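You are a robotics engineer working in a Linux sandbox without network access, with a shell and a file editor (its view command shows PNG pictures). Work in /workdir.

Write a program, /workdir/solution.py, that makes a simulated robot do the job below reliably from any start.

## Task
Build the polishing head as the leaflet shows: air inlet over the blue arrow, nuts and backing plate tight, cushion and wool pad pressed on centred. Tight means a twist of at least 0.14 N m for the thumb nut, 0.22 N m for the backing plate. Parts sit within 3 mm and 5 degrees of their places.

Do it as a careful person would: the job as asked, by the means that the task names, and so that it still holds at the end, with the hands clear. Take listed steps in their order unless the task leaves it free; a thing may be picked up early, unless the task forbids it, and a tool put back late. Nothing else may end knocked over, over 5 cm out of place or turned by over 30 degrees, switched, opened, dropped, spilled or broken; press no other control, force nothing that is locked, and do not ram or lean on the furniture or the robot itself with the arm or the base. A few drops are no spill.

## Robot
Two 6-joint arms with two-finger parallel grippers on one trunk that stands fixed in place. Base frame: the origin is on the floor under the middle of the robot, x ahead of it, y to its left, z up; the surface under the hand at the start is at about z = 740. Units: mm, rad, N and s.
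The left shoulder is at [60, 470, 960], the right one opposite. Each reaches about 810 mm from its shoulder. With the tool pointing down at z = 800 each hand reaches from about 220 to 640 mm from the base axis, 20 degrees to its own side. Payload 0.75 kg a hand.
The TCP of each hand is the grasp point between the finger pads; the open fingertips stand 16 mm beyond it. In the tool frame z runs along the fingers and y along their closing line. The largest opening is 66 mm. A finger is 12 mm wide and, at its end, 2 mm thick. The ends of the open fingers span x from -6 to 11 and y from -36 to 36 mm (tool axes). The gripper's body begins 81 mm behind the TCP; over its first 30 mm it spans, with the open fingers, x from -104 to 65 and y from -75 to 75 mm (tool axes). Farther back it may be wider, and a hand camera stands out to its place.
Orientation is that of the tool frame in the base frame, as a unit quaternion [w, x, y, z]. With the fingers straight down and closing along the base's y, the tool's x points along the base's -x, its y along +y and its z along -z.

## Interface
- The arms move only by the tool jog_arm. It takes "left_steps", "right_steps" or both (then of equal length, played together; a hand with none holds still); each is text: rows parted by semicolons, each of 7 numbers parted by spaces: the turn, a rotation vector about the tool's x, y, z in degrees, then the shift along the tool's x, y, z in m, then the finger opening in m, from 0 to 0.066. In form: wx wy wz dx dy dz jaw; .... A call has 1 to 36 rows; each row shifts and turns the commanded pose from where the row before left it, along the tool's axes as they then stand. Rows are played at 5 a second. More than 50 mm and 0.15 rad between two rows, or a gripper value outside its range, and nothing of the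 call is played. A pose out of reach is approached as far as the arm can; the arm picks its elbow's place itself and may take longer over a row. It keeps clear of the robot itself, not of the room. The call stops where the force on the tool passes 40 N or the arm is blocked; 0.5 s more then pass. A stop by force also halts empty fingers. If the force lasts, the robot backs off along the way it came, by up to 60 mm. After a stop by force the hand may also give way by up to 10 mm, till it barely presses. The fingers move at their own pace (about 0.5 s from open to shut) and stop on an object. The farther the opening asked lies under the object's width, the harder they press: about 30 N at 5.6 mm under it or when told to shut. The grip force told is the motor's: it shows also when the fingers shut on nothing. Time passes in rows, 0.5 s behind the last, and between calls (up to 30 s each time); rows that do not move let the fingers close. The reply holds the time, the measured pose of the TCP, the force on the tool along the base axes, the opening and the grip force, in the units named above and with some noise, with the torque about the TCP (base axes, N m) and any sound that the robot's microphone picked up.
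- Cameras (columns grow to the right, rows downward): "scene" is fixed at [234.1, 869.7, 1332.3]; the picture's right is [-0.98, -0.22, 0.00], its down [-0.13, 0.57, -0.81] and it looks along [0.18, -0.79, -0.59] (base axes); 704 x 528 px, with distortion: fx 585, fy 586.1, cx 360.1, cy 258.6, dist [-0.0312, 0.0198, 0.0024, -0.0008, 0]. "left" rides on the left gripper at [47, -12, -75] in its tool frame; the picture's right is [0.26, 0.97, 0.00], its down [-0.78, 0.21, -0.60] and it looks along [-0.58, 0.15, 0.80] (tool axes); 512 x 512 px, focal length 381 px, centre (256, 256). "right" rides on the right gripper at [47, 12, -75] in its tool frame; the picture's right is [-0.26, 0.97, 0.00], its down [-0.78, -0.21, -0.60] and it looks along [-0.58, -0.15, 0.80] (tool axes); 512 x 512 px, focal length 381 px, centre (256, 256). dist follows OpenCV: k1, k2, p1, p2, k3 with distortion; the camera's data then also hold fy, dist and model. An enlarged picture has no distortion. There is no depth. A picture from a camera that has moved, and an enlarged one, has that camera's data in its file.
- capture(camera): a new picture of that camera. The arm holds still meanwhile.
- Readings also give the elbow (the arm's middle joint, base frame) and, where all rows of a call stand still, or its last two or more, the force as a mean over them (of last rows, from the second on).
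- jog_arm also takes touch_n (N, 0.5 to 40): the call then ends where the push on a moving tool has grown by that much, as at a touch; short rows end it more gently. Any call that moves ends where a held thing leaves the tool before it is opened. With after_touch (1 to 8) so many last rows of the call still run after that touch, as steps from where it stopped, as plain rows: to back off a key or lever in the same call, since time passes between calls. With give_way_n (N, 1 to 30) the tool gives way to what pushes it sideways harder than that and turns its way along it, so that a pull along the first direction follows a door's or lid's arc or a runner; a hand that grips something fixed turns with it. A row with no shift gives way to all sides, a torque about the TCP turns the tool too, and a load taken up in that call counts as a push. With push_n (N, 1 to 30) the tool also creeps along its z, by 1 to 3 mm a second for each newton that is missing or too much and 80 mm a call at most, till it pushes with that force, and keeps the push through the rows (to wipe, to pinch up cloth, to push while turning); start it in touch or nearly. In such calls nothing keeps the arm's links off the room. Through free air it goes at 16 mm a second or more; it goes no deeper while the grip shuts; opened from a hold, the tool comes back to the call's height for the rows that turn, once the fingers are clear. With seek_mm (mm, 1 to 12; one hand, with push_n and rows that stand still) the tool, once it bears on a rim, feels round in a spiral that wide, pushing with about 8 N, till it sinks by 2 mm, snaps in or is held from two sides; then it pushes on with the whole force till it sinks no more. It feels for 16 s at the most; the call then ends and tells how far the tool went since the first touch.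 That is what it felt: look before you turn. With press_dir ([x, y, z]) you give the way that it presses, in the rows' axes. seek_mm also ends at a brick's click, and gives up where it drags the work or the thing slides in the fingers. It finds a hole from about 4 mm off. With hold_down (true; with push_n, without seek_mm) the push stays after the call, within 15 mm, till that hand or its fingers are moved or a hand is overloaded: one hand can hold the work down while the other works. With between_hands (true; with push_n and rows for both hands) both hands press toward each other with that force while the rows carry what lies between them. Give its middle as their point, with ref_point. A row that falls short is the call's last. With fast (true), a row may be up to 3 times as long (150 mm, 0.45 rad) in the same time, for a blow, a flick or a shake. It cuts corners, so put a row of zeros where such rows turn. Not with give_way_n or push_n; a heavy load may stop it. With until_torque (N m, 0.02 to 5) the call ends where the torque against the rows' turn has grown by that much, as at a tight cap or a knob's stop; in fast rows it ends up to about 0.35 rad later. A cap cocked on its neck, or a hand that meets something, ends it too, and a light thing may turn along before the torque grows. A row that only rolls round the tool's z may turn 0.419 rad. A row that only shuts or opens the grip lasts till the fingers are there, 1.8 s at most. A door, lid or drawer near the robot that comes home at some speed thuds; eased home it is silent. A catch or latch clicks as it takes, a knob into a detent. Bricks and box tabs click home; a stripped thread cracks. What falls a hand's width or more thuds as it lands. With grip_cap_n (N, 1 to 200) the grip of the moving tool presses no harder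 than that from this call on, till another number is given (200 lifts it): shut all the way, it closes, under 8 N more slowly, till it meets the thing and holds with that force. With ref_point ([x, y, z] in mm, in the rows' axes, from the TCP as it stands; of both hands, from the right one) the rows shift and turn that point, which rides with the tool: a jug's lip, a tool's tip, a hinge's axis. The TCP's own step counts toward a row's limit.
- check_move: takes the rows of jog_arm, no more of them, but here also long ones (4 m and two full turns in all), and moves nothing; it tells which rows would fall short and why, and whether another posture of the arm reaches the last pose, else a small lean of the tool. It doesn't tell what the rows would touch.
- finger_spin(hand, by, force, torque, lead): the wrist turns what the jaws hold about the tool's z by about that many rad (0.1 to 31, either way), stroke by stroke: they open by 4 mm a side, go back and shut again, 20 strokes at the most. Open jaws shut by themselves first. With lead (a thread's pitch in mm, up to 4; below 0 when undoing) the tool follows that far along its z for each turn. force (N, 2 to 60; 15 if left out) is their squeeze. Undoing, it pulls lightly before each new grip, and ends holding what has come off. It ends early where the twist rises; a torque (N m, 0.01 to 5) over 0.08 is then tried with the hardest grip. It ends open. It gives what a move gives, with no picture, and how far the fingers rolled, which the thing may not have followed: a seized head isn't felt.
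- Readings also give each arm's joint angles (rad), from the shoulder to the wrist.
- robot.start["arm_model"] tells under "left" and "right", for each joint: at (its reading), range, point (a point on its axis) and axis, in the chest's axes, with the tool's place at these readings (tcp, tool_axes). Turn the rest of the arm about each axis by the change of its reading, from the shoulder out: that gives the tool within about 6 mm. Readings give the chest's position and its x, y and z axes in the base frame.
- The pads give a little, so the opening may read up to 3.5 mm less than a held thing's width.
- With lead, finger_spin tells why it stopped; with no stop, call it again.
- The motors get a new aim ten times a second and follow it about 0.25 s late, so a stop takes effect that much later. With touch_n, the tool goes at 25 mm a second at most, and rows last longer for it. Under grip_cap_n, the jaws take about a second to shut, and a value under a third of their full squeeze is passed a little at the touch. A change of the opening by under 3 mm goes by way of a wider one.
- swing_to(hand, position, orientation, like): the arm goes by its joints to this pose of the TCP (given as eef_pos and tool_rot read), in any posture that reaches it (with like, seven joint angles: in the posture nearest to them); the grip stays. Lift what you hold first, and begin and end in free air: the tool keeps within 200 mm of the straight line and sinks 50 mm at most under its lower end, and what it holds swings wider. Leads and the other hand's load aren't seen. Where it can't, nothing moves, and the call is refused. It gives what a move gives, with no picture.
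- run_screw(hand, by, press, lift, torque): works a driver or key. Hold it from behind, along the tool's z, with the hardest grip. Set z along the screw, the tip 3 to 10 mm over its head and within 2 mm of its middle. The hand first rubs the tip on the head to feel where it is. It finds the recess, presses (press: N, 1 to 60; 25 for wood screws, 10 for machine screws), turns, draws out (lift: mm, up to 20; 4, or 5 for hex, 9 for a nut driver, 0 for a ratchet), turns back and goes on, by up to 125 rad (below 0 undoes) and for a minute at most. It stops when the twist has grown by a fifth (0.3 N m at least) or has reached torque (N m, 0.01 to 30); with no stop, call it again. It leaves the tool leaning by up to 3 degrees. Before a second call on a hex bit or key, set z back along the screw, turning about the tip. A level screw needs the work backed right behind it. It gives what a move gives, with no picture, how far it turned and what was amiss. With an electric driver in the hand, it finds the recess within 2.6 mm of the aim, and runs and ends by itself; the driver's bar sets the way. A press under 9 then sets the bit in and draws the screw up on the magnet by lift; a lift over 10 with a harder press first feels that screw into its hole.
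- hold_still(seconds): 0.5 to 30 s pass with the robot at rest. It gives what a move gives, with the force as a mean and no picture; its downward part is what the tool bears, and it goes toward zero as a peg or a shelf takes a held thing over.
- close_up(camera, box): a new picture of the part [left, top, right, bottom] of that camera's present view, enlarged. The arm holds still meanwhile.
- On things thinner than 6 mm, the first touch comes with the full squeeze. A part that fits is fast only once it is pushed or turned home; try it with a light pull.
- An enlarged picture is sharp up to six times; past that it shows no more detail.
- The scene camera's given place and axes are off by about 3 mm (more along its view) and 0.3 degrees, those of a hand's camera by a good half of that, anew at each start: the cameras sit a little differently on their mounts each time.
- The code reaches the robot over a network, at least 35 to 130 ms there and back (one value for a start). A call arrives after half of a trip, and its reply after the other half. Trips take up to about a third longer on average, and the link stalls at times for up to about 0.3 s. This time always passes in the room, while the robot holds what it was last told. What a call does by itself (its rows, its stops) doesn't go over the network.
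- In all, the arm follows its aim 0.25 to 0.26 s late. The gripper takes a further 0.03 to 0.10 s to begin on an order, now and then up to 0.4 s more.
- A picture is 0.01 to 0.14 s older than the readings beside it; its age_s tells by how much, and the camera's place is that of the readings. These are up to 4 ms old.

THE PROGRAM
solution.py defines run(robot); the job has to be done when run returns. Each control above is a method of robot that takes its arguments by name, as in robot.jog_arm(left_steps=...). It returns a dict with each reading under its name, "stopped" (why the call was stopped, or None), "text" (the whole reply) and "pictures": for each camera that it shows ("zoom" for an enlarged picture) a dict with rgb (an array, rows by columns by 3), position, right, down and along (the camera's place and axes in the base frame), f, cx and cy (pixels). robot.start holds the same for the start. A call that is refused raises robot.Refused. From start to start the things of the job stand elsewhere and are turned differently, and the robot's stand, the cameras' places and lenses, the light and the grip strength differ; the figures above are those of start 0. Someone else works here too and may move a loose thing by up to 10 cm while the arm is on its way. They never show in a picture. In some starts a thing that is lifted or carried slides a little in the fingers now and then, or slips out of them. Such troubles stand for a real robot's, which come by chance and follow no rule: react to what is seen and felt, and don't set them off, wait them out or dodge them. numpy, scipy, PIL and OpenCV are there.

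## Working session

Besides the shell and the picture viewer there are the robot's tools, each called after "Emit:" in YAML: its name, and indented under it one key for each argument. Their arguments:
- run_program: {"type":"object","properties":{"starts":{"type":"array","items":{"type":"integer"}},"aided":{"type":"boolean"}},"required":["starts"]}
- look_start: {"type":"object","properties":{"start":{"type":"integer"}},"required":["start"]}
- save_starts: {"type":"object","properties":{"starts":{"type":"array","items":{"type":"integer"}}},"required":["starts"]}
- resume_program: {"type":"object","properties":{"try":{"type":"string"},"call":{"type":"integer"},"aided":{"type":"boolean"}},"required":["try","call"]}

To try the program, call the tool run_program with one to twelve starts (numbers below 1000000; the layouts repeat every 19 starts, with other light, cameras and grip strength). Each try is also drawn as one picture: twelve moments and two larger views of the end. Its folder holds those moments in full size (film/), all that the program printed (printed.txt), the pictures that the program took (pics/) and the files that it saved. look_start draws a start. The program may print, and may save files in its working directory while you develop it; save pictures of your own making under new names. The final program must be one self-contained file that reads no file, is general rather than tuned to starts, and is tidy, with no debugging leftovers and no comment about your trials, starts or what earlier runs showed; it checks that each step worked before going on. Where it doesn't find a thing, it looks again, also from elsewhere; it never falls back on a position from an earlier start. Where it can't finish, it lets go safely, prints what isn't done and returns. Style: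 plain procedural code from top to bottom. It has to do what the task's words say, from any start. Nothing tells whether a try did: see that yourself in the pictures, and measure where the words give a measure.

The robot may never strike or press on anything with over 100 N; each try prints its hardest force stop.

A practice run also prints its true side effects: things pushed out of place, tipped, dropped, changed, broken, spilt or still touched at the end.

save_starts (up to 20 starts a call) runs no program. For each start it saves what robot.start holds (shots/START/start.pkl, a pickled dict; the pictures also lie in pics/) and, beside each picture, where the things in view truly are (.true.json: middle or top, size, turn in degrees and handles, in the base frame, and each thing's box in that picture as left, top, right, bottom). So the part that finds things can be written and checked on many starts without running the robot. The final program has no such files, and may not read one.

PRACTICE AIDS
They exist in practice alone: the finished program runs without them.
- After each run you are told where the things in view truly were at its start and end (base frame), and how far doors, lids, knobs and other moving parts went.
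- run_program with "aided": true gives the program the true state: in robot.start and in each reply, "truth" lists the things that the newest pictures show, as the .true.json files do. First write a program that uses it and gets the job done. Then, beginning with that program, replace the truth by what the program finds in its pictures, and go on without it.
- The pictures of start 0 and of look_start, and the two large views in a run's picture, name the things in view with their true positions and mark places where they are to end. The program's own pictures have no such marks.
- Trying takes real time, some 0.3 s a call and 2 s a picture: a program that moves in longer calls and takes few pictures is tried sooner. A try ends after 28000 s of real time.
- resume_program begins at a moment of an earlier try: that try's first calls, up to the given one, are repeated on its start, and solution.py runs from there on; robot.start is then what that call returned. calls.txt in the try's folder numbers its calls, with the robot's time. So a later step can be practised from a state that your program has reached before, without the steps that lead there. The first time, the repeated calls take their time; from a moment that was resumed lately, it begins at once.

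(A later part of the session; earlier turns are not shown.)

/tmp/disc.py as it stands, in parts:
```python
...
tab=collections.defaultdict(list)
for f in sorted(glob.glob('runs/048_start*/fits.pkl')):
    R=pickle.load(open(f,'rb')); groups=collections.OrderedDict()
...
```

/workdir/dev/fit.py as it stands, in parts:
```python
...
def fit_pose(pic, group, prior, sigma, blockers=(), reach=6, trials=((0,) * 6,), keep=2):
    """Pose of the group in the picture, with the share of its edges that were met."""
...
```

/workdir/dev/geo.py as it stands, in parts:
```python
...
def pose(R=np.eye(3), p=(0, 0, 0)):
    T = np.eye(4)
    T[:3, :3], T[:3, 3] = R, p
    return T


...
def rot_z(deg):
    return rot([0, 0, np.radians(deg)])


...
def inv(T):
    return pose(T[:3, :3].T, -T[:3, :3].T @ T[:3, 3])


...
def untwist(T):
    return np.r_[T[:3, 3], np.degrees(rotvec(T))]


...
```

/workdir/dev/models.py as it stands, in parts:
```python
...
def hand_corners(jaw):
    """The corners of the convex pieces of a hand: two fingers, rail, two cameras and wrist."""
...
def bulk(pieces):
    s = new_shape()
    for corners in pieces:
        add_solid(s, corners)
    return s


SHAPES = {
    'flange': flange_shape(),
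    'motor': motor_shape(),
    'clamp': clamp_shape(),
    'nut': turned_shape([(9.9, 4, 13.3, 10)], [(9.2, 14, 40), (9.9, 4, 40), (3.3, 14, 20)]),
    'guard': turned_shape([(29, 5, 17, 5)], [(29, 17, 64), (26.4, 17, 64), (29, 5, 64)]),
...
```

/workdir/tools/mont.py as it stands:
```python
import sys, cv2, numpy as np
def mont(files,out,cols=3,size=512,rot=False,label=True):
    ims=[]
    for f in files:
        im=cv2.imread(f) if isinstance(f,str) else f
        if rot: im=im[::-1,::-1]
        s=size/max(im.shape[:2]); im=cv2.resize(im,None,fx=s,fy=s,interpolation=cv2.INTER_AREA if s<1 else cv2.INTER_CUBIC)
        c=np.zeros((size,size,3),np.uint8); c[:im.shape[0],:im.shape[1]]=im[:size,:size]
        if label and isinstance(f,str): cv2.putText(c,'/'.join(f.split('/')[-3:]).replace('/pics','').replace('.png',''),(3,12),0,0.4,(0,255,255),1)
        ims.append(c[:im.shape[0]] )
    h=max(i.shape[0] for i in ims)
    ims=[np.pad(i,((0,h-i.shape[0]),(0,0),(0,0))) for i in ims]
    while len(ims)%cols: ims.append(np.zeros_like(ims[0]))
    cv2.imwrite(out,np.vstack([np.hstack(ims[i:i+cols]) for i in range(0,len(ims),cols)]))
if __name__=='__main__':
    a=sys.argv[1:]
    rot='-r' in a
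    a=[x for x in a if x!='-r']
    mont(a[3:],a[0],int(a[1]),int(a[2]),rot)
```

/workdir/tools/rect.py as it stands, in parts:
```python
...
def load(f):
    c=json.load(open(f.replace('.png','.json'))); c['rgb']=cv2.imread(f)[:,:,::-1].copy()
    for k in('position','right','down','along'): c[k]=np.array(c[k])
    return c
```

```bash
cd /workdir; python3 /tmp/disc.py | cut -c1-400; for s in 74 75 78; do grep -n -B4 -A8 "out of reach" runs/051_start$s/log.txt | cut -c1-260 | head -24; done
```

```text
('cushion', 'none') 5 mean [0.08 0.16] min [0.06 0.1 ] max [0.1  0.25] wins [1 4]
('cushion', 0) 10 mean [0.77 0.17] min [0.22 0.09] max [0.9 0.3] wins [10]
     [('60', 152, [0.84, 0.2]), ('60', 177, [0.84, 0.2]), ('60', 192, [0.22, 0.21]), ('60', 205, [0.85, 0.11]), ('63', 194, [0.8, 0.15]), ('64', 224, [0.82, 0.15]), ('64', 245, [0.9, 0.3]), ('67', 244, [0.81, 0.19])]
('cushion', 180) 3 mean [0.57 0.19] min [0.47 0.13] max [0.66 0.28] wins [3]
     [('68', 152, [0.66, 0.16]), ('68', 164, [0.58, 0.28]), ('68', 177, [0.47, 0.13])]
('guard', 0) 32 mean [0.87 0.18 0.63] min [0.08 0.11 0.49] max [0.98 0.25 0.92] wins [29  0  3]
('motor', 'none') 35 mean [0.06 0.11] min [0. 0.] max [0.41 0.52] wins [21 14]
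('motor', 0) 42 mean [0.72 0.21] min [0.15 0.12] max [0.82 0.47] wins [41  1]
('motor', 90) 18 mean [0.16 0.53] min [0.07 0.1 ] max [0.72 0.65] wins [ 1 17]
('nut', 'none') 7 mean [0.13 0.16 0.14] min [0. 0. 0.] max [0.3  0.37 0.29] wins [3 3 1]
('nut', 0) 106 mean [0.84 0.33 0.4 ] min [0.23 0.   0.09] max [0.94 0.62 0.87] wins [103   0   3]
('nut', 180) 24 mean [0.66 0.37 0.71] min [0.56 0.32 0.62] max [0.78 0.44 0.77] wins [ 9  0 15]
('nut', 90) 19 mean [0.35 0.57 0.32] min [0. 0. 0.] max [0.81 0.96 0.76] wins [ 2 16  1]
('plate', 'none') 17 mean [0.07 0.15 0.15 0.09] min [0.03 0.05 0.04 0.02] max [0.15 0.24 0.37 0.19] wins [ 2 10  5]
('plate', 0) 4 mean [0.7  0.3  0.21 0.23] min [0.61 0.2  0.18 0.12] max [0.76 0.37 0.24 0.32] wins [4]
     [('62', 168, [0.61, 0.37, 0.21, 0.32]), ('62', 211, [0.68, 0.2, 0.18, 0.12]), ('62', 287, [0.73, 0.28, 0.21, 0.16]), ('70', 180, [0.76, 0.33, 0.24, 0.31])]
('plate', 180) 23 mean [0.5  0.24 0.16 0.43] min [0.3  0.17 0.12 0.32] max [0.59 0.33 0.26 0.5 ] wins [20  0  0  3]
('plate', 50) 6 mean [0.23 0.51 0.19 0.16] min [0.08 0.37 0.13 0.1 ] max [0.66 0.59 0.25 0.34] wins [1 5]
     [('62', 138, [0.15, 0.53, 0.18, 0.13]), ('64', 131, [0.08, 0.5, 0.22, 0.1]), ('66', 64, [0.23, 0.59, 0.25, 0.14]), ('66', 91, [0.14, 0.53, 0.16, 0.12]), ('66', 120, [0.11, 0.52, 0.13, 0.12]), ('70', 117, [0.66, 0.37, 0.21, 0.34])]
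730-1461   turn 4.08 340 w 49.6 T 0.2 [-0.14 -1.31  0.02  0.06  0.12 -1.84] [0.4, -0.3, 5.9] [([490.0, 170.0, 847.0], -177.0, 0)]
731-1462   turn 4.1 333 w 49.6 T 0.35 [-0.19 -1.31  0.    0.07  0.03 -2.79] [-0.1, -0.2, 0.4] [([490.0, 170.0, 847.0], 177.0, 0)]
732-1463   turn 4.12 326 w 49.6 T 0.47 [ 0.19 -0.99 -0.32  0.11  0.04 -3.45] [-1.5, 0.4, 2.9] [([490.0, 170.0, 847.0], 170.0, 0)]
733-1463 TIGHT plate idle 0.04 turns 4.12 [ 0.01 -0.    0.1   0.16  0.31  0.43] False 0
734:1465 SOUND left hand out of reach, approached as far as the arm can: row 1 (row 1: the arm can't take that pose from this posture; short by 0.0 mm and 0.052 rad)
735-1466 TROUBLE a pose was out of the left arm's reach
736-1469 POST plate left 0 224 424
737-     fit 99 call 921 0.52 n377 [-0.01 -0.92  0.22  0.07 -0.06 -0.11]
738-     fit 100 call 923 0.68 n109 [-0.06  0.01  0.38  0.82 -0.05 -0.  ]
739-1476 seated plate 0.68 [-0.06  0.01  0.38  0.82 -0.05 -0.  ] [([490.0, 170.0, 847.0], 170.0, 0)]
740-1477    reach [ 0.16  0.78 -0.38  0.24  0.1  -0.  ] [0.9, 0.1, 2.3]
741-1478    reach [ 0.25  0.56 -0.05 -0.01  0.07  0.27] [0.5, -1.2, 2.2]
742-1479    reach [-0.51 -0.16  0.07  0.09  0.13  0.13] [-0.8, -1.2, 1.1]
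765-1650   turn 4.08 340 w 50.0 T 0.21 [ 0.05 -1.67  0.   -0.38 -0.29 -1.63] [-2.9, 2.4, -0.1] [([491.0, 170.0, 847.0], 7.0, 0)]
766-1651   turn 4.1 333 w 50.0 T 0.33 [ 0.13 -1.71 -0.02 -0.42 -0.23 -2.24] [-3.5, 2.9, 0.3] [([491.0, 170.0, 847.0], 1.0, 0)]
767-1652   turn 4.12 326 w 50.0 T 0.47 [-0.21 -2.05 -0.23 -0.25 -0.23 -3.26] [-8.1, 4.5, 3.0] [([491.0, 170.0, 847.0], -6.0, 0)]
768-1652 TIGHT plate idle 0.04 turns 4.12 [0.04 0.03 0.13 0.17 0.3  0.43] False 0
769:1654 SOUND left hand out of reach, approached as far as the arm can: row 1 (row 1: the arm can't take that pose from this posture; short by 0.0 mm and 0.052 rad)
770-1655 TROUBLE a pose was out of the left arm's reach
771-1658 POST plate left 0 224 424
772-     fit 113 call 970 0.57 n363 [-0.69 -1.   -0.04 -0.29 -0.01 -0.61]
773-     fit 114 call 972 0.58 n110 [ 0.39 -0.02 -0.23 -0.26 -0.17 -0.  ]
774-1666 seated plate 0.58 [ 0.39 -0.02 -0.23 -0.26 -0.17 -0.  ] [([490.0, 170.0, 847.0], -6.0, 0)]
775-1667    reach [-0.12  0.3  -1.69  0.11 -0.04 -0.  ] [-0.2, 0.9, 0.9]
776-1668    reach [ 0.24  0.6  -1.72  0.11 -0.04  0.15] [1.0, -0.4, 2.4]
777-1669    reach [-0.17 -0.12 -1.03 -0.01  0.16  0.16] [0.1, -1.0, 1.1]
797-1744   turn 4.1 415 w 50.8 T 0.21 [ 0.68 -0.17  0.12 -0.08  0.17 -1.21] [5.7, 4.4, 1.2] [([490.0, -80.0, 847.0], -7.0, 0)]
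798-1745   turn 4.12 408 w 50.9 T 0.38 [ 0.53 -0.39  0.41  0.5   0.58 -2.29] [6.7, 4.3, -1.8] [([490.0, -80.0, 847.0], -12.0, 0)]
799-1746   turn 4.14 401 w 50.8 T 0.63 [ 0.42 -0.64  0.58  0.92  0.9  -3.61] [4.3, 4.1, -2.3] [([490.0, -80.0, 847.0], -15.0, 0)]
800-1746 TIGHT plate idle 0.05 turns 4.14 [0.1  0.02 0.17 0.16 0.33 0.58] False 0
801:1748 SOUND right hand out of reach, approached as far as the arm can: row 1 (row 1: the arm can't take that pose from this posture; short by 0.0 mm and 0.07 rad)
802-1749 TROUBLE a pose was out of the right arm's reach
803-1752 POST plate right 24 340 464
804-     fit 114 call 1029 0.66 n227 [ 0.22  0.   -1.32  0.24  0.2   0.31]
805-     fit 115 call 1031 0.73 n115 [-0.    0.81  0.37  0.8  -0.16 -0.  ]
806-1758 seated plate 0.73 [-0.    0.81  0.37  0.8  -0.16 -0.  ] [([490.0, -80.0, 847.0], -15.0, 0)]
807-1759    reach [-0.24  1.06  0.65  0.1  -0.24  0.11] [-1.7, -0.4, 1.0]
808-1760    reach [-1.01  0.51  0.21 -0.07 -0.07 -0.01] [0.1, -0.5, 2.0]
809-1761    reach [-0.6   0.28  0.07 -0.19  0.21 -0.21] [1.4, 0.4, 2.3]
--
813-1765   turn 4.16 457 w 50.0 T 0.29 [ 0.61 -2.56 -0.27 -0.41  1.3  -1.43] [8.0, 6.1, -3.7] [([490.0, -80.0, 847.0], -15.0, 0)]
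814-1766   turn 4.18 450 w 49.3 T 0.45 [ 0.2  -2.94 -0.12 -0.12  1.33 -2.41] [10.1, 6.8, -0.1] [([490.0, -80.0, 847.0], -15.0, 0)]
815-1767   turn 4.19 443 w 49.7 T 0.63 [ 0.17 -2.93 -0.27 -0.19  1.82 -3.3 ] [10.5, 6.9, -1.1] [([490.0, -80.0, 847.0], -16.0, 0)]
816-1767 TIGHT plate idle 0.05 turns 4.19 [0.   0.24 0.4  0.58] False 0
817:1769 SOUND right hand out of reach, approached as far as the arm can: row 1 (row 1: the arm can't take that pose from this posture; short by 0.0 mm and 0.07 rad)
818-1770 TROUBLE a pose was out of the right arm's reach
819-1773 POST plate right 24 340 464
820-     fit 116 call 1047 0.66 n220 [ 0.37 -0.3  -1.42  0.23  0.22  0.21]
821-     fit 117 call 1049 0.72 n114 [ 0.03  0.96  0.61  0.76 -0.18 -0.  ]
822-1777 seated plate 0.72 [ 0.03  0.96  0.61  0.76 -0.18 -0.  ] [([490.0, -80.0, 847.0], -16.0, 0)]
```

```bash
cd /workdir; sed -e "s#runs/048_start\*#runs/0[45][81]_start*#" /tmp/disc.py | head -21 > /tmp/disc2.py; cat >> /tmp/disc2.py <<'E'
for st in sorted(tab,key=str):
    if st[1] not in (0,180) or st[0] not in ('nut','guard','plate'): continue
    v=[x for x in tab[st] if len(x[0])==max(len(y[0]) for y in tab[st])]
    print(st,sorted([(round(x[0][0]-x[0][-1],2),x[0][0],x[1],x[2]) for x in v])[:14] if st[1]==0 else sorted([(round(x[0][0]-x[0][-1],2),x[0][0],x[1],x[2]) for x in v])[-10:])
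E
python3 /tmp/disc2.py | cut -c1-600; sed -n 150,260p runs/051_start77/log.txt | cut -c1-200 | grep -v "   low\|reach"
```

```text
('cushion', 'none') 5 mean [0.08 0.16] min [0.06 0.1 ] max [0.1  0.25] wins [1 4]
('cushion', 0) 10 mean [0.77 0.17] min [0.22 0.09] max [0.9 0.3] wins [10]
('cushion', 180) 3 mean [0.57 0.19] min [0.47 0.13] max [0.66 0.28] wins [3]
('guard', 0) 32 mean [0.87 0.18 0.63] min [0.08 0.11 0.49] max [0.98 0.25 0.92] wins [29  0  3]
('motor', 'none') 35 mean [0.06 0.11] min [0. 0.] max [0.41 0.52] wins [21 14]
('motor', 0) 44 mean [0.72 0.21] min [0.15 0.12] max [0.82 0.47] wins [43  1]
('motor', 90) 18 mean [0.16 0.53] min [0.07 0.1 ] max [0.72 0.65] wins [ 1 17]
('nut', 'none') 8 mean [0.19 0.24 0.12] min [0. 0. 0.] max [0.62 0.82 0.29] wins [3 4 1]
('nut', 0) 110 mean [0.84 0.33 0.4 ] min [0.23 0.   0.09] max [0.94 0.62 0.87] wins [107   0   3]
('nut', 180) 26 mean [0.66 0.37 0.71] min [0.56 0.32 0.62] max [0.78 0.44 0.77] wins [10  0 16]
('nut', 90) 19 mean [0.35 0.57 0.32] min [0. 0. 0.] max [0.81 0.96 0.76] wins [ 2 16  1]
('plate', 'none') 17 mean [0.07 0.15 0.15 0.09] min [0.03 0.05 0.04 0.02] max [0.15 0.24 0.37 0.19] wins [ 2 10  5]
('plate', 0) 4 mean [0.7  0.3  0.21 0.23] min [0.61 0.2  0.18 0.12] max [0.76 0.37 0.24 0.32] wins [4]
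('plate', 180) 23 mean [0.5  0.24 0.16 0.43] min [0.3  0.17 0.12 0.32] max [0.59 0.33 0.26 0.5 ] wins [20  0  0  3]
('plate', 50) 6 mean [0.23 0.51 0.19 0.16] min [0.08 0.37 0.13 0.1 ] max [0.66 0.59 0.25 0.34] wins [1 5]
('guard', 0) [(-0.82, 0.1, '63', 93), (-0.71, 0.08, '61', 128), (-0.5, 0.18, '61', 210), (0.25, 0.97, '64', 106), (0.27, 0.97, '70', 101), (0.28, 0.93, '71', 155), (0.28, 0.97, '64', 230), (0.29, 0.94, '71', 120), (0.3, 0.93, '69', 98), (0.3, 0.93, '69', 119), (0.31, 0.9, '67', 129), (0.31, 0.9, '67', 251), (0.32, 0.95, '60', 145), (0.32, 0.95, '60', 170)]
('nut', 0) [(-0.59, 0.28, '60', 66), (-0.06, 0.23, '65', 151), (-0.06, 0.68, '61', 98), (0.02, 0.62, '62', 266), (0.09, 0.87, '67', 24), (0.12, 0.87, '62', 277), (0.2, 0.84, '67', 30), (0.24, 0.89, '62', 190), (0.25, 0.84, '62', 242), (0.27, 0.66, '71', 194), (0.29, 0.81, '62', 245), (0.33, 0.73, '61', 122), (0.34, 0.76, '67', 241), (0.35, 0.77, '67', 59)]
('nut', 180) [(-0.03, 0.66, '83', 103), (-0.01, 0.71, '61', 89), (0.0, 0.69, '71', 258), (0.0, 0.72, '63', 148), (0.0, 0.73, '63', 79), (0.01, 0.68, '60', 134), (0.02, 0.75, '61', 119), (0.02, 0.78, '61', 179), (0.04, 0.71, '63', 212), (0.04, 0.72, '63', 101)]
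('plate', 0) [(0.29, 0.61, '62', 168), (0.45, 0.76, '70', 180), (0.56, 0.68, '62', 211), (0.57, 0.73, '62', 287)]
('plate', 180) [(0.1, 0.52, '67', 254), (0.11, 0.57, '69', 194), (0.12, 0.54, '71', 230), (0.14, 0.46, '71', 269), (0.14, 0.53, '71', 132), (0.14, 0.56, '60', 113), (0.15, 0.58, '60', 188), (0.16, 0.57, '63', 154), (0.16, 0.59, '71', 197), (0.21, 0.55, '71', 175)]
274 rest motor 5.95
     fit 41 call 225 0.65 n171 [-0.41  0.08 -0.58  0.81  2.43  0.71]
278 held motor 0.65 22.1 [ 0.04 -0.   -0.05  0.64  2.59  0.73]
     fit 42 call 227 0.73 n156 [-0.12 -0.04 -1.34  0.05  0.06  0.04]
290 rest motor 6.76
     fit 43 call 244 0.64 n171 [-0.03 -0.09 -0.21 -0.23  0.81 -0.55]
293 held motor 0.64 22.3 [ 0.02 -0.   -0.02 -0.13  0.89 -0.4 ]
     fit 44 call 246 0.69 n146 [-0.57  0.   -1.4   0.01  0.13 -0.05]
306 rest motor 6.61
     fit 45 call 264 0.62 n171 [-0.36 -0.01 -0.8   0.09  2.4   0.16]
309 held motor 0.62 22.3 [-0.03 -0.01 -0.05  0.01  2.48  0.17]
     fit 46 call 266 0.67 n141 [-0.59 -0.07 -1.35 -0.05  0.12 -0.1 ]
320 rest motor 6.42
322 TROUBLE the motor does not go on
359 rest motor 5.23
     fit 47 call 314 0.75 n42 [ 1.49 -6.61 -0.35 -0.11  0.    5.76]
372 identify nut [ 465.49 -385.39  741.3 ] 0.75 5.76 dz -0.35
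     fit 48 call 316 0.91 n102 [-0.66 -2.04 -0.09  0.12 -0.08  1.55]
374 identify nut [483.77 126.14 741.3 ] 0.91 1.55 dz -0.09
     fit 49 call 318 0.89 n102 [-0.67 -1.45 -0.54  0.01 -0.09  7.58]
375 identify nut [565.53  69.86 741.3 ] 0.89 7.58 dz -0.54
     fit 50 call 320 0.94 n172 [-2.33 -4.63  0.37  0.03 -0.04  1.87]
376 identify guard [593.6  224.62 741.3 ] 0.94 1.87 dz 0.37
     fit 51 call 322 0.69 n121 [-1.26  0.03  0.39 -0.16  0.03 -6.31]
377 identify plate [ 493.99 -306.11  741.3 ] 0.69 -6.31 dz 0.39
     fit 52 call 324 0.87 n87 [-1.06 -2.67  1.05 -0.17 -0.1  38.67]
378 identify pad [ 627.87 -159.84  741.3 ] 0.87 38.67 dz 1.05
     fit 53 call 329 0.65 n208 [ 2.69 -1.9   0.69  0.21 -0.03  0.39]
382 mark 41.18
     fit 54 call 331 0.80 n195 [-0.18 -0.   -0.    0.01  0.1   0.08]
384 identify motor [338.71  13.08 741.3 ] 0.8 41.26 dz 0.68
     fit 55 call 333 0.14 n200 [  16.13    7.71    0.69   -1.41    1.88 -145.97]
385 identify ('motor', 90) [338.71  13.08 741.3 ] 0.14 -145.98 dz 0.69
     fit 56 call 335 0.83 n280 [ 2.44  2.54  0.04 -0.05 -0.06 34.67]
386 identify clamp [324.28 195.2  741.3 ] 0.83 34.67 dz 0.04
     fit 57 call 337 0.84 n107 [ 0.48 -0.71  0.49 -0.1  -0.09 -7.77]
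388 identify cushion [ 270.91 -196.2   741.3 ] 0.84 -7.77 dz 0.49
388 LEG motor {'hand': 'right', 'tilt': np.int64(16), 'azimuth': np.int64(320), 'turn': np.int64(140), 'spot': None, 'cost': np.float64(5.243611846605105)}
     fit 58 call 340 0.67 n168 [-0.7  -0.06  0.07 -0.05  0.17 -0.98]
397 mark 41.93
     fit 59 call 342 0.78 n189 [-0.02  0.03 -0.07  0.03  0.01 -1.1 ]
398 identify motor [341.27  11.06 741.3 ] 0.78 40.83 dz 0.0
     fit 60 call 344 0.25 n71 [   5.28   19.61   -0.8    -1.31    1.06 -131.14]
400 identify ('motor', 90) [341.27  11.06 741.3 ] 0.25 -131.14 dz -0.8
400 LIE motor motor [([341.0, 17.0, 788.0], 0)]
     fit 61 call 346 0.76 n190 [-0.08 -0.11  0.05  0.05  0.19  0.07]
401 pick motor 0.76 [-0.08 -0.11  0.05  0.05  0.19  0.07]
```

```bash
cd /workdir; sed -n 795,870p runs/051_start80/log.txt | cut -c1-200 | grep -v "reach"; grep STEP runs/051_start81/log.txt | cut -c1-80
```

```text
1570    low 3.0 [-0.67 -0.84 -0.96 -0.04  0.    0.18] [1.1, 0.4, 2.5]
1571    low 1.5 [-0.23 -0.23 -0.97  0.01 -0.1   0.28] [1.0, 1.5, 1.9]
1572    low 0.0 [ 0.03  0.2  -0.29  0.11 -0.04 -0.09] [0.8, 0.4, 2.2]
1573    low -1.5 [-0.17  0.35 -0.89 -0.05 -0.   -0.09] [0.7, 1.6, 5.6]
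1573    low -3.0 [-0.17  0.25 -2.39 -0.05 -0.   -0.09] [-1.7, -3.2, 8.1]
1573 rest pad -0.61
1575 open [-0.08  0.12 -0.2  -0.11  0.1   0.16] [3.2, 4.7, -1.4]
1577 LEG pad {'hand': 'left', 'tilt': np.int64(0), 'azimuth': np.int64(300), 'turn': np.int64(30), 'spot': None, 'cost': np.float64(3.0019638278752634)}
     fit 113 call 1009 0.78 n96 [ 0.46  0.96 -0.62 -0.01 -0.    0.  ]
1595 pick pad 0.78 [ 0.46  0.96 -0.62 -0.01 -0.    0.  ]
1602 grasp [ 0.04  0.57 -0.32  0.17  0.18 -0.06]
1603 width 56.0 27.0 [ 1.16 -1.08  1.36 -0.04  0.04 -0.05]
     fit 114 call 1021 0.75 n85 [-0.32 -0.02 -0.06 -0.73 -1.14  0.03]
1606 held pad 0.75 56.0 [-0.15 -0.28  0.74 -0.77 -0.99  0.03]
     fit 115 call 1024 0.77 n84 [-0.5   0.04  0.26  0.04  0.62  0.02]
1612 held pad 0.77 56.0 [-0.46  0.13  0.46  0.04  0.62  0.02]
     fit 116 call 1026 0.42 n522 [-0.27 -0.27 -0.36 -0.05  0.24 -0.11]
1616    low 11 [ 0.5  -0.66  1.56  1.05  0.18 -0.09] [0.0, -0.6, 2.3]
1617    low 9.5 [ 2.65 -0.36  5.59 -0.03 -0.36  0.54] [-6.7, 4.1, -0.1]
1617 rest pad 3.91
1619 open [ 3.06 -0.38  5.57 -0.05 -0.47  0.4 ] [4.1, -2.8, 0.3]
     fit 117 call 1033 0.46 n487 [-0.43 -0.22  0.16  0.    0.27 -0.58]
     fit 118 call 1035 0.78 n96 [-1.82  2.43 -1.61 -0.05 -0.24 -0.01]
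1623 seated pad 0.78 [-1.82  2.43 -1.61 -0.05 -0.24 -0.01] [([486.0, 171.0, 883.0], 52.0, 0)]
1623 TROUBLE the pad sits badly
1626 LEG pad {'hand': 'left', 'tilt': np.int64(0), 'azimuth': np.int64(0), 'turn': np.int64(330), 'spot': None, 'cost': np.float64(3.3946725341604234)}
     fit 119 call 1040 0.84 n96 [ 0.44  0.59  0.03 -0.   -0.    0.  ]
1630 pick pad 0.84 [ 0.44  0.59  0.03 -0.   -0.    0.  ]
1636 grasp [-0.37  0.96  0.19 -0.11  0.06  0.07]
1638 width 56.2 27.1 [-0.55  0.77  0.59 -0.01 -0.05  0.18]
     fit 120 call 1051 0.75 n88 [-0.62 -0.3  -1.29  1.56 -0.93  0.02]
1640 held pad 0.75 56.2 [-0.42 -0.2  -0.79  1.56 -0.93  0.02]
     fit 121 call 1054 0.75 n86 [-0.08 -0.01 -0.15 -0.16  0.27  0.02]
1645 held pad 0.75 56.2 [ 0.09 -0.11 -0.15 -0.16  0.27  0.02]
     fit 122 call 1056 0.47 n459 [-0.69 -0.26  0.11 -0.01  0.49 -0.6 ]
1648    low 11 [ 0.27  0.52  0.1   0.72 -0.12  0.12] [0.4, -1.7, 1.5]
1649    low 8 [ 0.06  0.6  -0.1   0.61 -0.09  0.12] [0.2, -0.7, 2.4]
1650    low 6.5 [-0.1  -1.45  2.87 -0.03 -0.27  0.02] [-1.7, 1.4, -0.5]
1650 rest pad 3.63
1651 open [-0.14 -1.47  3.07 -0.21 -0.1  -0.08] [0.2, -0.1, 1.4]
     fit 123 call 1064 0.45 n436 [-0.47 -0.19 -0.03 -0.07  0.27 -0.43]
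     fit 124 call 1066 0.80 n96 [ 0.65 -0.84 -0.02  1.08 -0.6  -0.01]
1656 seated pad 0.8 [ 0.65 -0.84 -0.02  1.08 -0.6  -0.01] [([491.0, 170.0, 884.0], 21.0, 0)]
1659    press 12 [-0.22 -0.13  0.8   0.47  0.09 -0.15] [1.9, -0.5, 2.6]
1660    press 10 [-0.04  0.18 -0.21  0.51  0.2  -0.15] [1.0, 0.2, 2.0]
1660    press 8 [ 0.57 -0.47  1.38  0.37  0.13  0.08] [1.7, -0.5, 2.9]
1661    press 6 [ 0.66 -0.95  3.28  0.02 -0.25 -0.02] [-3.2, 1.8, -0.1]
1662    press 4 [-0.11 -0.25  2.79 -0.01 -0.36 -0.03] [-8.4, 5.2, 0.8]
1663    press 3 [-0.21 -0.15  1.89 -0.01 -0.36 -0.03] [-6.8, 5.8, 1.5]
1663    press 2 [-0.24 -0.14  0.89  0.02 -0.25 -0.02] [-1.3, 1.7, 2.9]
1664 SOUND heard: snap
1664    press 1 [-0.38  0.22  0.28 -0.16 -0.08  0.09] [-1.4, 1.2, 1.9]
0 STEP 24 ready the left hand calls 0 cpu 0
20 STEP 23 ready the right hand calls 12 cpu 1
44 STEP 22 find the parts calls 24 cpu 1
187 STEP 21 make room calls 129 cpu 16
187 STEP 20 put on the motor calls 129 cpu 17
258 STEP 19 put on the clamp calls 186 cpu 19
311 STEP 18 put on the nut calls 237 cpu 20
368 STEP 17 put on the nut calls 281 cpu 22
416 STEP 16 put on the nut calls 322 cpu 24
463 STEP 15 run a nut down calls 367 cpu 26
899 STEP 14 run a nut down calls 503 cpu 29
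1118 STEP 13 run a nut down calls 554 cpu 31
1369 STEP 12 tighten a nut calls 607 cpu 33
1448 STEP 11 tighten a nut calls 659 cpu 34
1506 STEP 10 tighten a nut calls 696 cpu 34
1613 STEP 9 tighten a nut calls 756 cpu 35
1645 STEP 8 tighten a nut calls 774 cpu 36
1677 STEP 7 tighten a nut calls 794 cpu 36
1696 STEP 6 put on the guard calls 811 cpu 36
1754 STEP 5 put on the plate calls 860 cpu 38
1811 STEP 4 run the plate down calls 908 cpu 39
2011 STEP 3 tighten the plate calls 951 cpu 41
2103 STEP 2 press on the cushion calls 1011 cpu 42
2187 STEP 1 press on the pad calls 1068 cpu 44
```

```bash
cd /workdir; sed -n 60,150p runs/051_start77/log.txt | cut -c1-200 | grep -v "reach" | tail -62; python3 tools/mont.py /tmp/m1.png 3 500 runs/051_start77/fit0{36,37,38,39,40,41}.jpg
```

```text
182 shut in? pad 0.37 0.37
182 STEP 20 put on the motor calls 133 cpu 16
182 LEG motor {'hand': 'right', 'tilt': np.int64(12), 'azimuth': np.int64(300), 'turn': np.int64(150), 'spot': None, 'cost': np.float64(5.707869419134269)}
     fit 33 call 136 0.75 n206 [ 0.66 -0.19  0.04  0.04  0.13  0.09]
189 pick motor 0.75 [ 0.66 -0.19  0.04  0.04  0.13  0.09]
201 grasp [ 0.25 -0.49  0.88  0.04 -0.06  0.05]
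202 width 22.2 32.3 [ 0.19 -0.61  1.36  0.05  0.19  0.03]
204 draw in []
     fit 34 call 154 0.78 n173 [ 0.29  0.08 -0.68 -0.17  0.09  0.09]
205 held motor 0.78 22.2 [ 0.27 -0.08 -0.16 -0.22 -0.02  0.15]
     fit 35 call 159 0.76 n173 [-0.07 -0.03  0.87 -0.    0.32  0.2 ]
225 held motor 0.76 22.2 [-0.17 -0.02  0.38 -0.    0.32  0.2 ]
     fit 36 call 161 0.74 n159 [-0.27 -0.51 -1.11  0.04  0.06  0.04]
228    low 18.5 [ 0.65  0.91  5.63  0.15 -0.55 -0.12] [1.5, 1.4, -2.4]
229    low 17.0 [ 1.17  1.12  6.04  0.24 -0.64 -0.05] [-6.7, -5.3, -2.8]
230    low 16.5 [ 0.76  0.91  5.04  0.23 -0.63 -0.13] [-4.1, -2.2, -3.5]
230    low 16.0 [ 0.76  0.91  4.64  0.23 -0.63 -0.13] [-2.6, -2.8, -2.6]
231    low 15.5 [-1.52 -1.81  3.71 -0.32 -0.25  0.16] [2.8, 1.6, -2.2]
232    low 14.0 [-0.24  0.4   5.02 -0.01 -0.41  0.05] [4.0, 4.1, -2.0]
233    low 12.5 [ 0.34  0.82  4.22  0.08 -0.48 -0.04] [1.8, 1.4, -3.5]
234    low 12.0 [ 0.7   0.04  3.75 -0.4  -0.76 -0.3 ] [4.1, 2.8, -3.3]
234    low 11.5 [ 0.7   0.04  3.75 -0.4  -0.76 -0.3 ] [-3.0, -1.6, -3.2]
235    low 10.0 [-0.25 -0.84  1.66 -0.94 -0.82 -0.47] [0.6, 0.6, -2.2]
236    low 9.5 [-0.83 -1.57 -0.56 -0.63 -0.51 -0.44] [-5.3, -3.8, -3.9]
237    low 9.0 [-1.14 -0.99 -0.78 -0.4  -0.27 -0.42] [0.7, 0.6, -1.8]
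238    low 8.5 [-0.9  -0.11 -0.81  0.07 -0.19  0.32] [0.4, 1.6, -2.1]
238    low 8.0 [ 1.33  0.41 -0.07  0.16 -0.54 -0.21] [1.3, 0.9, -2.9]
239    low 7.5 [ 1.6   0.92  0.03  0.24 -0.6  -0.38] [-1.4, -1.0, -2.5]
240    low 6.0 [-0.9  -1.   -0.   -0.08 -0.14 -0.17] [0.6, -0.1, -2.1]
241    low 4.5 [-0.69 -0.9  -1.09 -0.   -0.22 -0.18] [-0.1, -1.2, -2.1]
242    low 3.0 [-0.51 -1.23 -1.72 -0.01 -0.11  0.32] [-0.1, -0.1, 4.4]
242 rest motor 4.72
     fit 37 call 184 0.76 n173 [-0.2  -0.21 -0.71  0.12  0.59  0.34]
245 held motor 0.76 22.2 [-0.03 -0.02  0.18  0.04  0.51  0.35]
     fit 38 call 186 0.73 n159 [-0.33 -0.17 -1.08  0.16  0.14 -0.04]
248    low 17 [ 1.17 -0.28  0.51 -0.09 -0.4  -0.  ] [0.9, 0.0, -2.2]
249    low 14 [-0.08  0.75  1.01 -0.08 -0.37 -0.16] [0.1, 1.4, -1.9]
250    low 12.5 [ 0.05  1.04  1.11  0.08 -0.39 -0.01] [0.8, 0.4, -1.7]
250    low 12.0 [ 0.72 -0.5   2.28  0.15 -0.14 -0.15] [-6.7, -4.1, -4.0]
251    low 11.5 [ 0.76 -0.4   3.18  0.31 -0.16  0.01] [-7.4, -5.4, -3.3]
252    low 11.0 [-0.55 -0.29  2.19  0.23 -0.08  0.02] [-0.9, -0.1, -3.6]
253    low 10.5 [-0.72 -0.09  1.78  0.23 -0.1   0.18] [0.4, -0.8, -2.5]
254    low 10.0 [-0.86 -0.28  1.19 -0.   -0.15  0.02] [-1.8, -1.6, -2.1]
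254    low 9.5 [-0.34  0.23  0.91  0.16 -0.32 -0.  ] [-4.9, -3.2, -3.1]
255    low 8.0 [-0.25  0.33 -0.39  0.16 -0.32 -0.  ] [1.5, 0.1, -1.9]
256    low 6.5 [ 0.46  0.44 -1.38  0.16 -0.47 -0.02] [-1.5, -0.4, -2.6]
257    low 5.0 [ 0.52  0.34 -2.76 -0.   -0.67  0.29] [-4.7, -3.3, 1.4]
258    low 3.5 [ 0.18  0.31 -3.89  0.23 -0.47  0.63] [-3.5, -2.8, 7.7]
258 rest motor 7.39
     fit 39 call 204 0.65 n171 [ 0.21 -0.4   1.    0.13 -0.4  -0.19]
261 held motor 0.65 22.1 [ 0.52 -0.03  1.96  0.13 -0.4  -0.19]
     fit 40 call 206 0.74 n160 [-0.37 -0.   -1.3   0.1   0.17 -0.05]
264    low 17 [ 2.14  1.17  5.07  0.65 -0.61 -0.3 ] [-7.3, -6.2, -2.9]
265    low 15.5 [-2.41 -0.67  3.22  0.09  0.1  -0.06] [0.5, 0.6, -2.3]
266    low 14.0 [-1.98 -0.87  2.33  0.01 -0.    0.1 ] [2.1, 2.2, -3.0]
266    low 12.5 [ 0.36  0.35  1.08  0.25 -0.56 -0.04] [-2.9, -2.6, -2.9]
267    low 11.0 [ 1.08  0.87  1.09  0.41 -0.72 -0.06] [-5.3, -3.6, -3.3]
268    low 10.5 [ 0.78  0.87  0.8   0.41 -0.72 -0.06] [-7.8, -5.6, -3.8]
269    low 10.0 [ 0.68  0.87  0.3   0.41 -0.72 -0.06] [-6.1, -4.2, -3.2]
270    low 9.5 [-1.63 -1.87 -0.64 -0.23 -0.19 -0.33] [-1.4, -1.0, -2.8]
270    low 9.0 [-1.4  -1.68 -0.93 -0.23 -0.43  0.3 ] [0.3, -0.9, -2.0]
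271    low 8.5 [-0.89  0.67  0.97  0.26 -0.38 -0.11] [-2.6, -1.5, -2.7]
```

View /tmp/m1.png

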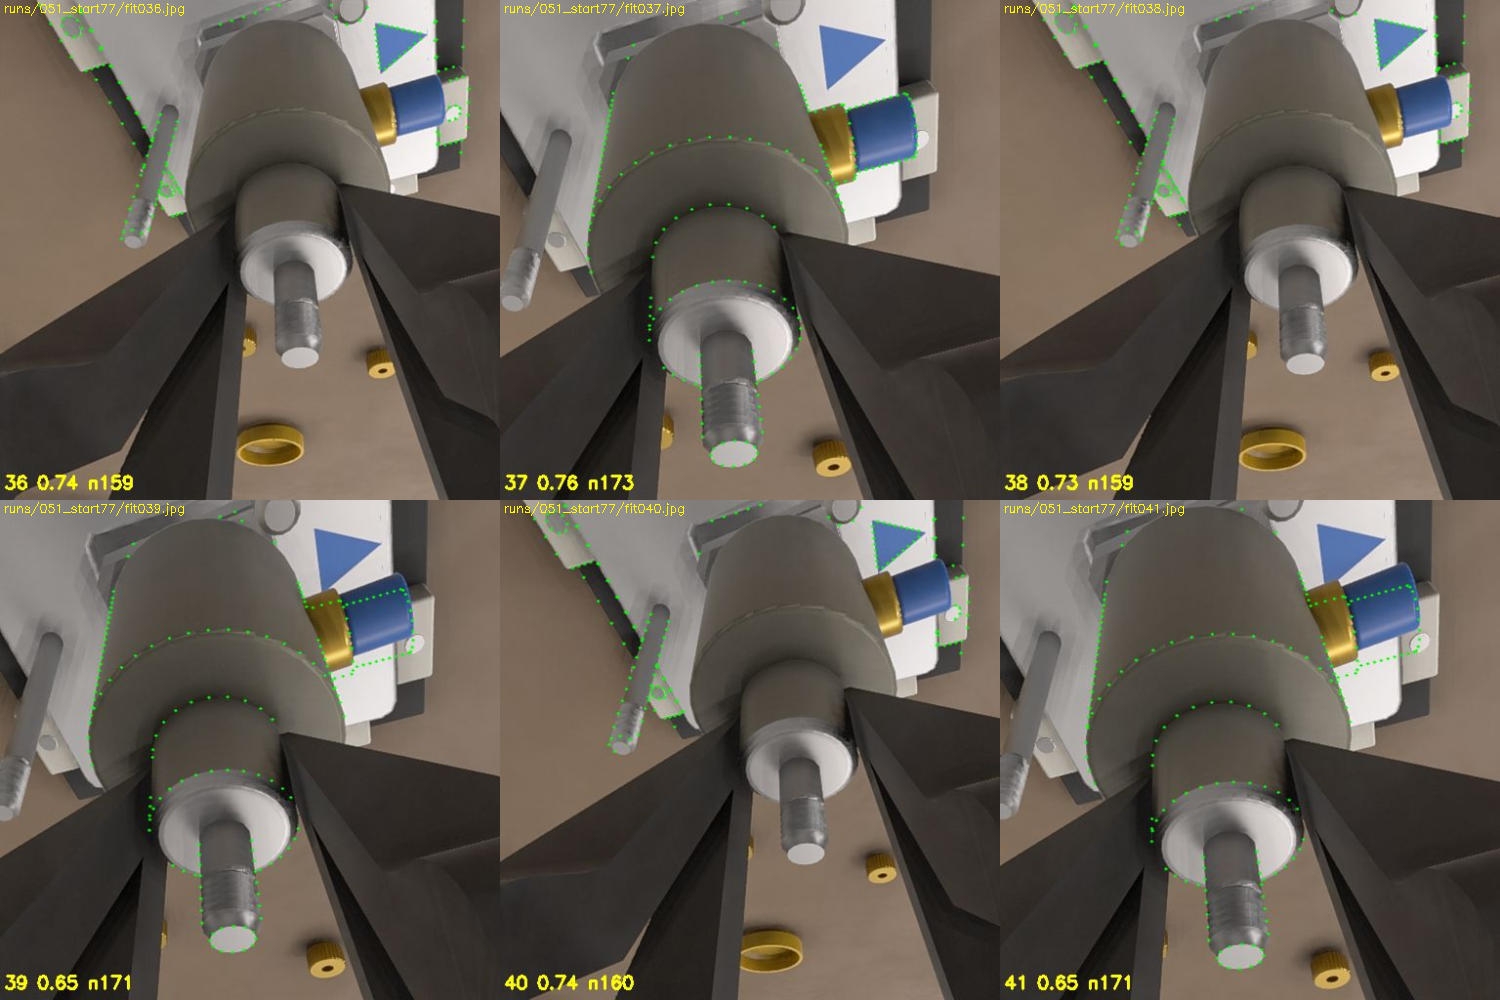

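```bash
cd /workdir; cat dev/off.py; ls runs/051_start77/pics | head -5; ls runs/051_start77/pics | grep -c zoom; cat runs/051_start77/pics/$(ls runs/051_start77/pics | grep zoom | grep json | head -1)
```

```text
import sys,json,pickle,glob,time
for f in('geo','head0','shapes','fit','models','arm','plan'): exec(open('/workdir/dev/%s.py'%f).read())
_v=open('/workdir/dev/vis.py').read(); exec(_v[_v.index('def overlay'):])
NAMES={'air motor':'motor','clamp flange':'clamp','thumb nut':'nut','splash guard':'guard','backing plate':'plate','foam cushion':'cushion','small wool pad':'pad'}
def truth_pose(t):
    p=np.array([*t['centre'][:2],740.]); a=0
    if t['name']=='air motor': a=t['yaw']-90; p-=rot_z(a)@[8.5,0,0]
    if t['name']=='clamp flange': a=t['yaw']+90; p-=rot_z(a)@[10,0,0]
    return pose(rot_z(a),p)
def truth_of(s):
    names={}
    for f in glob.glob(f'/workdir/shots/{s}/pics/*.true.json'):
        j=json.load(open(f))
        for t in j if isinstance(j,list) else j.get('things',[]): names[(t['name'],tuple(t['centre'])[:2])]=t
    return list(names.values())
class Fake:
    def __init__(s,n): s.start=pickle.load(open(f'/workdir/shots/{n}/start.pkl','rb'))
000_left.json
000_left.png
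000_right.json
000_right.png
000_scene.json
320
{"position": [334.3, -151.6, 1152.9], "right": [-0.4656, 0.8835, -0.052], "down": [0.783, 0.4386, 0.4411], "along": [0.4125, 0.1647, -0.8959], "f": 970.9, "cx": 247.1, "cy": 366.8, "age_s": 0.037}
```

```bash
cd /workdir; cat > /tmp/held.py <<'E'
import sys; exec(open('/workdir/dev/off.py').read())
from PIL import Image
def zooms(run):
    return sorted(glob.glob(run+'/pics/*zoom.json'),key=lambda f:int(f.split('/')[-1].split('_')[0]))
def loadpic(f):
    j=json.load(open(f)); j['rgb']=np.array(Image.open(f[:-5]+'.png').convert('RGB')); return j
for run in sys.argv[1:]:
    R=pickle.load(open(run+'/fits.pkl','rb')); Z=zooms(run)
    for r in R:
        if r['by']!='see_held' or r['group'][0][0] not in('motor','clamp'): continue
        pic=loadpic(Z[r['n']-1]); k,A=r['group'][0]; group=[(SHAPES[k],A)]
        bl=[(bulk(hand_corners(r['jaw'])[:2]),r['blockers'][0][1])]
        t=time.time()
        trials=[untwist(A@pose(rot_z(y))@inv(A)) for y in range(-20,21,4)]
        f=fit_pose(pic,group,r['prior'],[2,2,2,3,3,8],bl,3,trials,keep=3)
        print(run[-2:],r['n'],k,'%.2f -> %.2f'%(r['score'],f['score']),untwist(inv(r['fit']@A)@f['pose']@A),'%.1fs'%(time.time()-t))
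E
python3 /tmp/held.py runs/051_start77 runs/051_start83 runs/051_start72 runs/051_start73
```

```text
77 34 motor 0.78 -> 0.78 [-0.01 -0.   -0.02  0.01  0.   -0.02] 0.2s
77 35 motor 0.76 -> 0.76 [ 0.    0.01 -0.01  0.01 -0.   -0.01] 0.2s
77 37 motor 0.76 -> 0.76 [ 0.    0.   -0.01  0.01 -0.    0.01] 0.2s
77 39 motor 0.65 -> 0.75 [ 0.1   0.26 -0.17  0.29 -0.1   4.58] 0.1s
77 41 motor 0.65 -> 0.78 [ 0.06  0.19 -0.07  0.19 -0.05  6.4 ] 0.2s
77 43 motor 0.64 -> 0.77 [ 0.02  0.15 -0.04  0.13 -0.02  6.39] 0.2s
77 45 motor 0.62 -> 0.75 [ 0.15  0.42 -0.11  0.37 -0.14  7.96] 0.2s
77 62 motor 0.80 -> 0.80 [-0.    0.01 -0.01  0.01 -0.   -0.  ] 0.2s
77 63 motor 0.79 -> 0.79 [-0.   -0.01  0.   -0.01  0.    0.02] 0.2s
77 68 clamp 0.74 -> 0.74 [ 0.    0.    0.01  0.01 -0.03 -0.02] 0.1s
77 81 clamp 0.82 -> 0.84 [-0.53  0.26  0.66  0.14  1.08  0.02] 0.1s
77 82 clamp 0.83 -> 0.83 [ 0.   -0.   -0.    0.   -0.01  0.  ] 0.1s
77 84 clamp 0.77 -> 0.77 [-0.  0.  0.  0.  0.  0.] 0.1s
77 85 clamp 0.37 -> 0.38 [-0.01 -0.17  0.02  2.4   0.08  0.44] 0.1s
77 86 clamp 0.71 -> 0.37 [-1.27  1.27  5.7   1.06  0.55  0.38] 0.1s
83 43 motor 0.76 -> 0.77 [ 0.03  0.01 -0.01  0.01 -0.02  0.01] 0.1s
83 44 motor 0.75 -> 0.75 [-0.    0.   -0.01  0.   -0.   -0.01] 0.2s
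83 49 clamp 0.71 -> 0.72 [ 0.  0. -0.  0. -0.  0.] 0.1s
83 50 clamp 0.41 -> 0.42 [-0.   -0.    0.01 -0.02  0.01 -0.  ] 0.1s
83 51 clamp 0.67 -> 0.39 [-1.07 -1.5   6.65 -3.88  0.54 -0.67] 0.1s
72 32 motor 0.81 -> 0.81 [ 0.01  0.01 -0.    0.   -0.01 -0.01] 0.2s
72 33 motor 0.79 -> 0.79 [-0.01 -0.01  0.   -0.01  0.01  0.  ] 0.2s
72 38 clamp 0.70 -> 0.70 [ 0.   -0.   -0.   -0.01 -0.   -0.  ] 0.1s
72 39 clamp 0.66 -> 0.66 [ 0.   -0.   -0.01 -0.03 -0.01 -0.02] 0.1s
73 34 motor 0.80 -> 0.80 [-0. -0.  0. -0.  0.  0.] 0.1s
73 35 motor 0.76 -> 0.76 [ 0.  0. -0.  0. -0.  0.] 0.1s
73 37 motor 0.80 -> 0.81 [-0.01 -0.01 -0.01  0.    0.    0.01] 0.2s
73 38 motor 0.80 -> 0.80 [ 0. -0. -0. -0. -0.  0.] 0.2s
73 43 clamp 0.78 -> 0.78 [ 0.    0.    0.    0.03 -0.03  0.02] 0.1s
73 44 clamp 0.81 -> 0.81 [ 0.   -0.   -0.    0.01 -0.01  0.  ] 0.1s
73 46 clamp 0.78 -> 0.78 [ 0.01  0.   -0.01 -0.05 -0.02  0.  ] 0.1s
73 47 clamp 0.74 -> 0.74 [ 0. -0.  0. -0. -0. -0.] 0.1s
```

```bash
cd /workdir; cat runs/05[1]_start*/log.txt runs/04[2-7]_start*/log.txt | grep " rest " | awk '{print $3,$4}' | grep -v "^(" | python3 -c "
import sys,collections,numpy as np
d=collections.defaultdict(list)
for l in sys.stdin:
    k,v=l.split(); d[k].append(float(v))
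for k,v in d.items():
    v=np.sort(v); print(k,len(v),v[:6],v[-12:])
"; sed -n 425,520p runs/051_start83/log.txt | grep -v "reach\|  low\|fit" | cut -c1-220
```

```text
motor 35 [-1.87 -1.53 -0.76 -0.54 -0.5  -0.48] [-0.07 -0.04 -0.03  4.72  5.03  5.23  5.37  5.95  6.42  6.61  6.76  7.39]
clamp 30 [-1.47 -0.92 -0.91 -0.86 -0.53 -0.52] [ 0.09  0.09  0.1   0.13  0.2   0.32  0.46  0.74  1.29  1.62 18.55 19.11]
nut 96 [-9.6  -8.45 -1.98 -1.66 -1.48 -1.44] [0.64 0.77 0.84 0.91 5.28 5.41 5.91 5.95 6.31 6.36 6.44 6.62]
guard 26 [-1.79 -1.64 -1.04 -0.97 -0.88 -0.82] [-0.39 -0.38 -0.33 -0.27 -0.26 -0.26 -0.22 -0.12 -0.06 -0.05 18.76 19.2 ]
plate 26 [-1.97 -1.8  -1.75 -1.68 -1.59 -1.5 ] [-0.74 -0.67 -0.64 -0.62 -0.53 -0.41 -0.4  -0.4  -0.34 -0.08  9.29 10.47]
cushion 27 [-1.69 -1.52 -1.1  -1.02 -0.93 -0.8 ] [3.26 3.5  3.56 3.7  3.78 3.83 4.2  4.23 4.26 4.33 4.43 4.45]
pad 32 [-1.35 -1.06 -1.   -0.83 -0.66 -0.61] [3.71 3.78 3.88 3.91 3.96 4.02 4.09 4.11 4.15 4.29 4.4  4.48]
787 LIE ('nut', 180) nut [([364.0, 210.0, 747.0], 180)]
787 TROUBLE the nut does not lie as it seemed to
792 LEG nut {'hand': 'left', 'tilt': np.int64(8), 'azimuth': np.int64(340), 'turn': np.int64(350), 'spot': None, 'cost': np.float64(3.2480729711802754)}
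804 pick nut 0.67 [-1.33 -0.23 -2.5  -0.01 -0.03  0.  ]
812 grasp [ 0.28  0.77 -1.05  0.13  0.13  0.39]
813 width 18.6 27.4 [ 0.07  0.07 -0.95  0.14  0.13  0.17]
816 held nut 0.68 18.5 [-0.86  0.06  0.47 -0.01 -0.19  0.  ]
822 held nut 0.69 18.5 [-0.05  0.01  0.11  0.02 -0.03  0.  ]
841 rest nut -9.6
844 open [-0.47  1.28 -3.48  0.28  0.51 -0.05] [0.0, 0.1, 0.1]
848 seated nut 0.73 [-0.06 -0.88 -8.02  0.18 -0.15  0.  ] [([471.0, 85.0, 822.0], -142.0, 180)]
848 TROUBLE the nut sits badly
852 LEG nut {'hand': 'left', 'tilt': np.int64(16), 'azimuth': np.int64(60), 'turn': np.int64(270), 'spot': None, 'cost': np.float64(7.7401258048007415)}
859 pick nut 0.79 [ 1.22 -0.48  0.25  0.01 -0.08 -0.  ]
868 grasp [-0.2  -0.65 -0.48  0.3   0.1  -0.11]
869 width 18.5 27.4 [ 1.37  0.15  0.61  0.27 -0.07 -0.07]
872 held nut 0.68 18.4 [ 0.09  1.24  1.39 -0.1  -2.21 -0.  ]
884 held nut 0.71 18.3 [-0.13  0.03  0.22  0.11 -0.16 -0.02]
903 rest nut -8.45
905 open [-1.96  1.43 -6.5   0.53  0.69 -0.22] [4.8, -4.0, -1.9]
909 seated nut 0.56 [ 0.02 -1.03 -3.27  0.75  0.47 -0.  ] [([471.0, 86.0, 822.0], 119.0, 180)]
909 STEP 15 run a nut down calls 692 cpu 42
909 POST nut left 16 268 380
916 seated nut 0.87 [-0.14 -0.13 -0.55  0.1  -0.01 -0.  ] [([530.0, 120.0, 828.0], 26.0, 0)]
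917 TROUBLE the fingers landed on something
920 POST nut left 16 268 380
925 seated nut 0.87 [-0.18 -0.1  -0.7   0.08 -0.09 -0.  ] [([530.0, 120.0, 828.0], 26.0, 0)]
```

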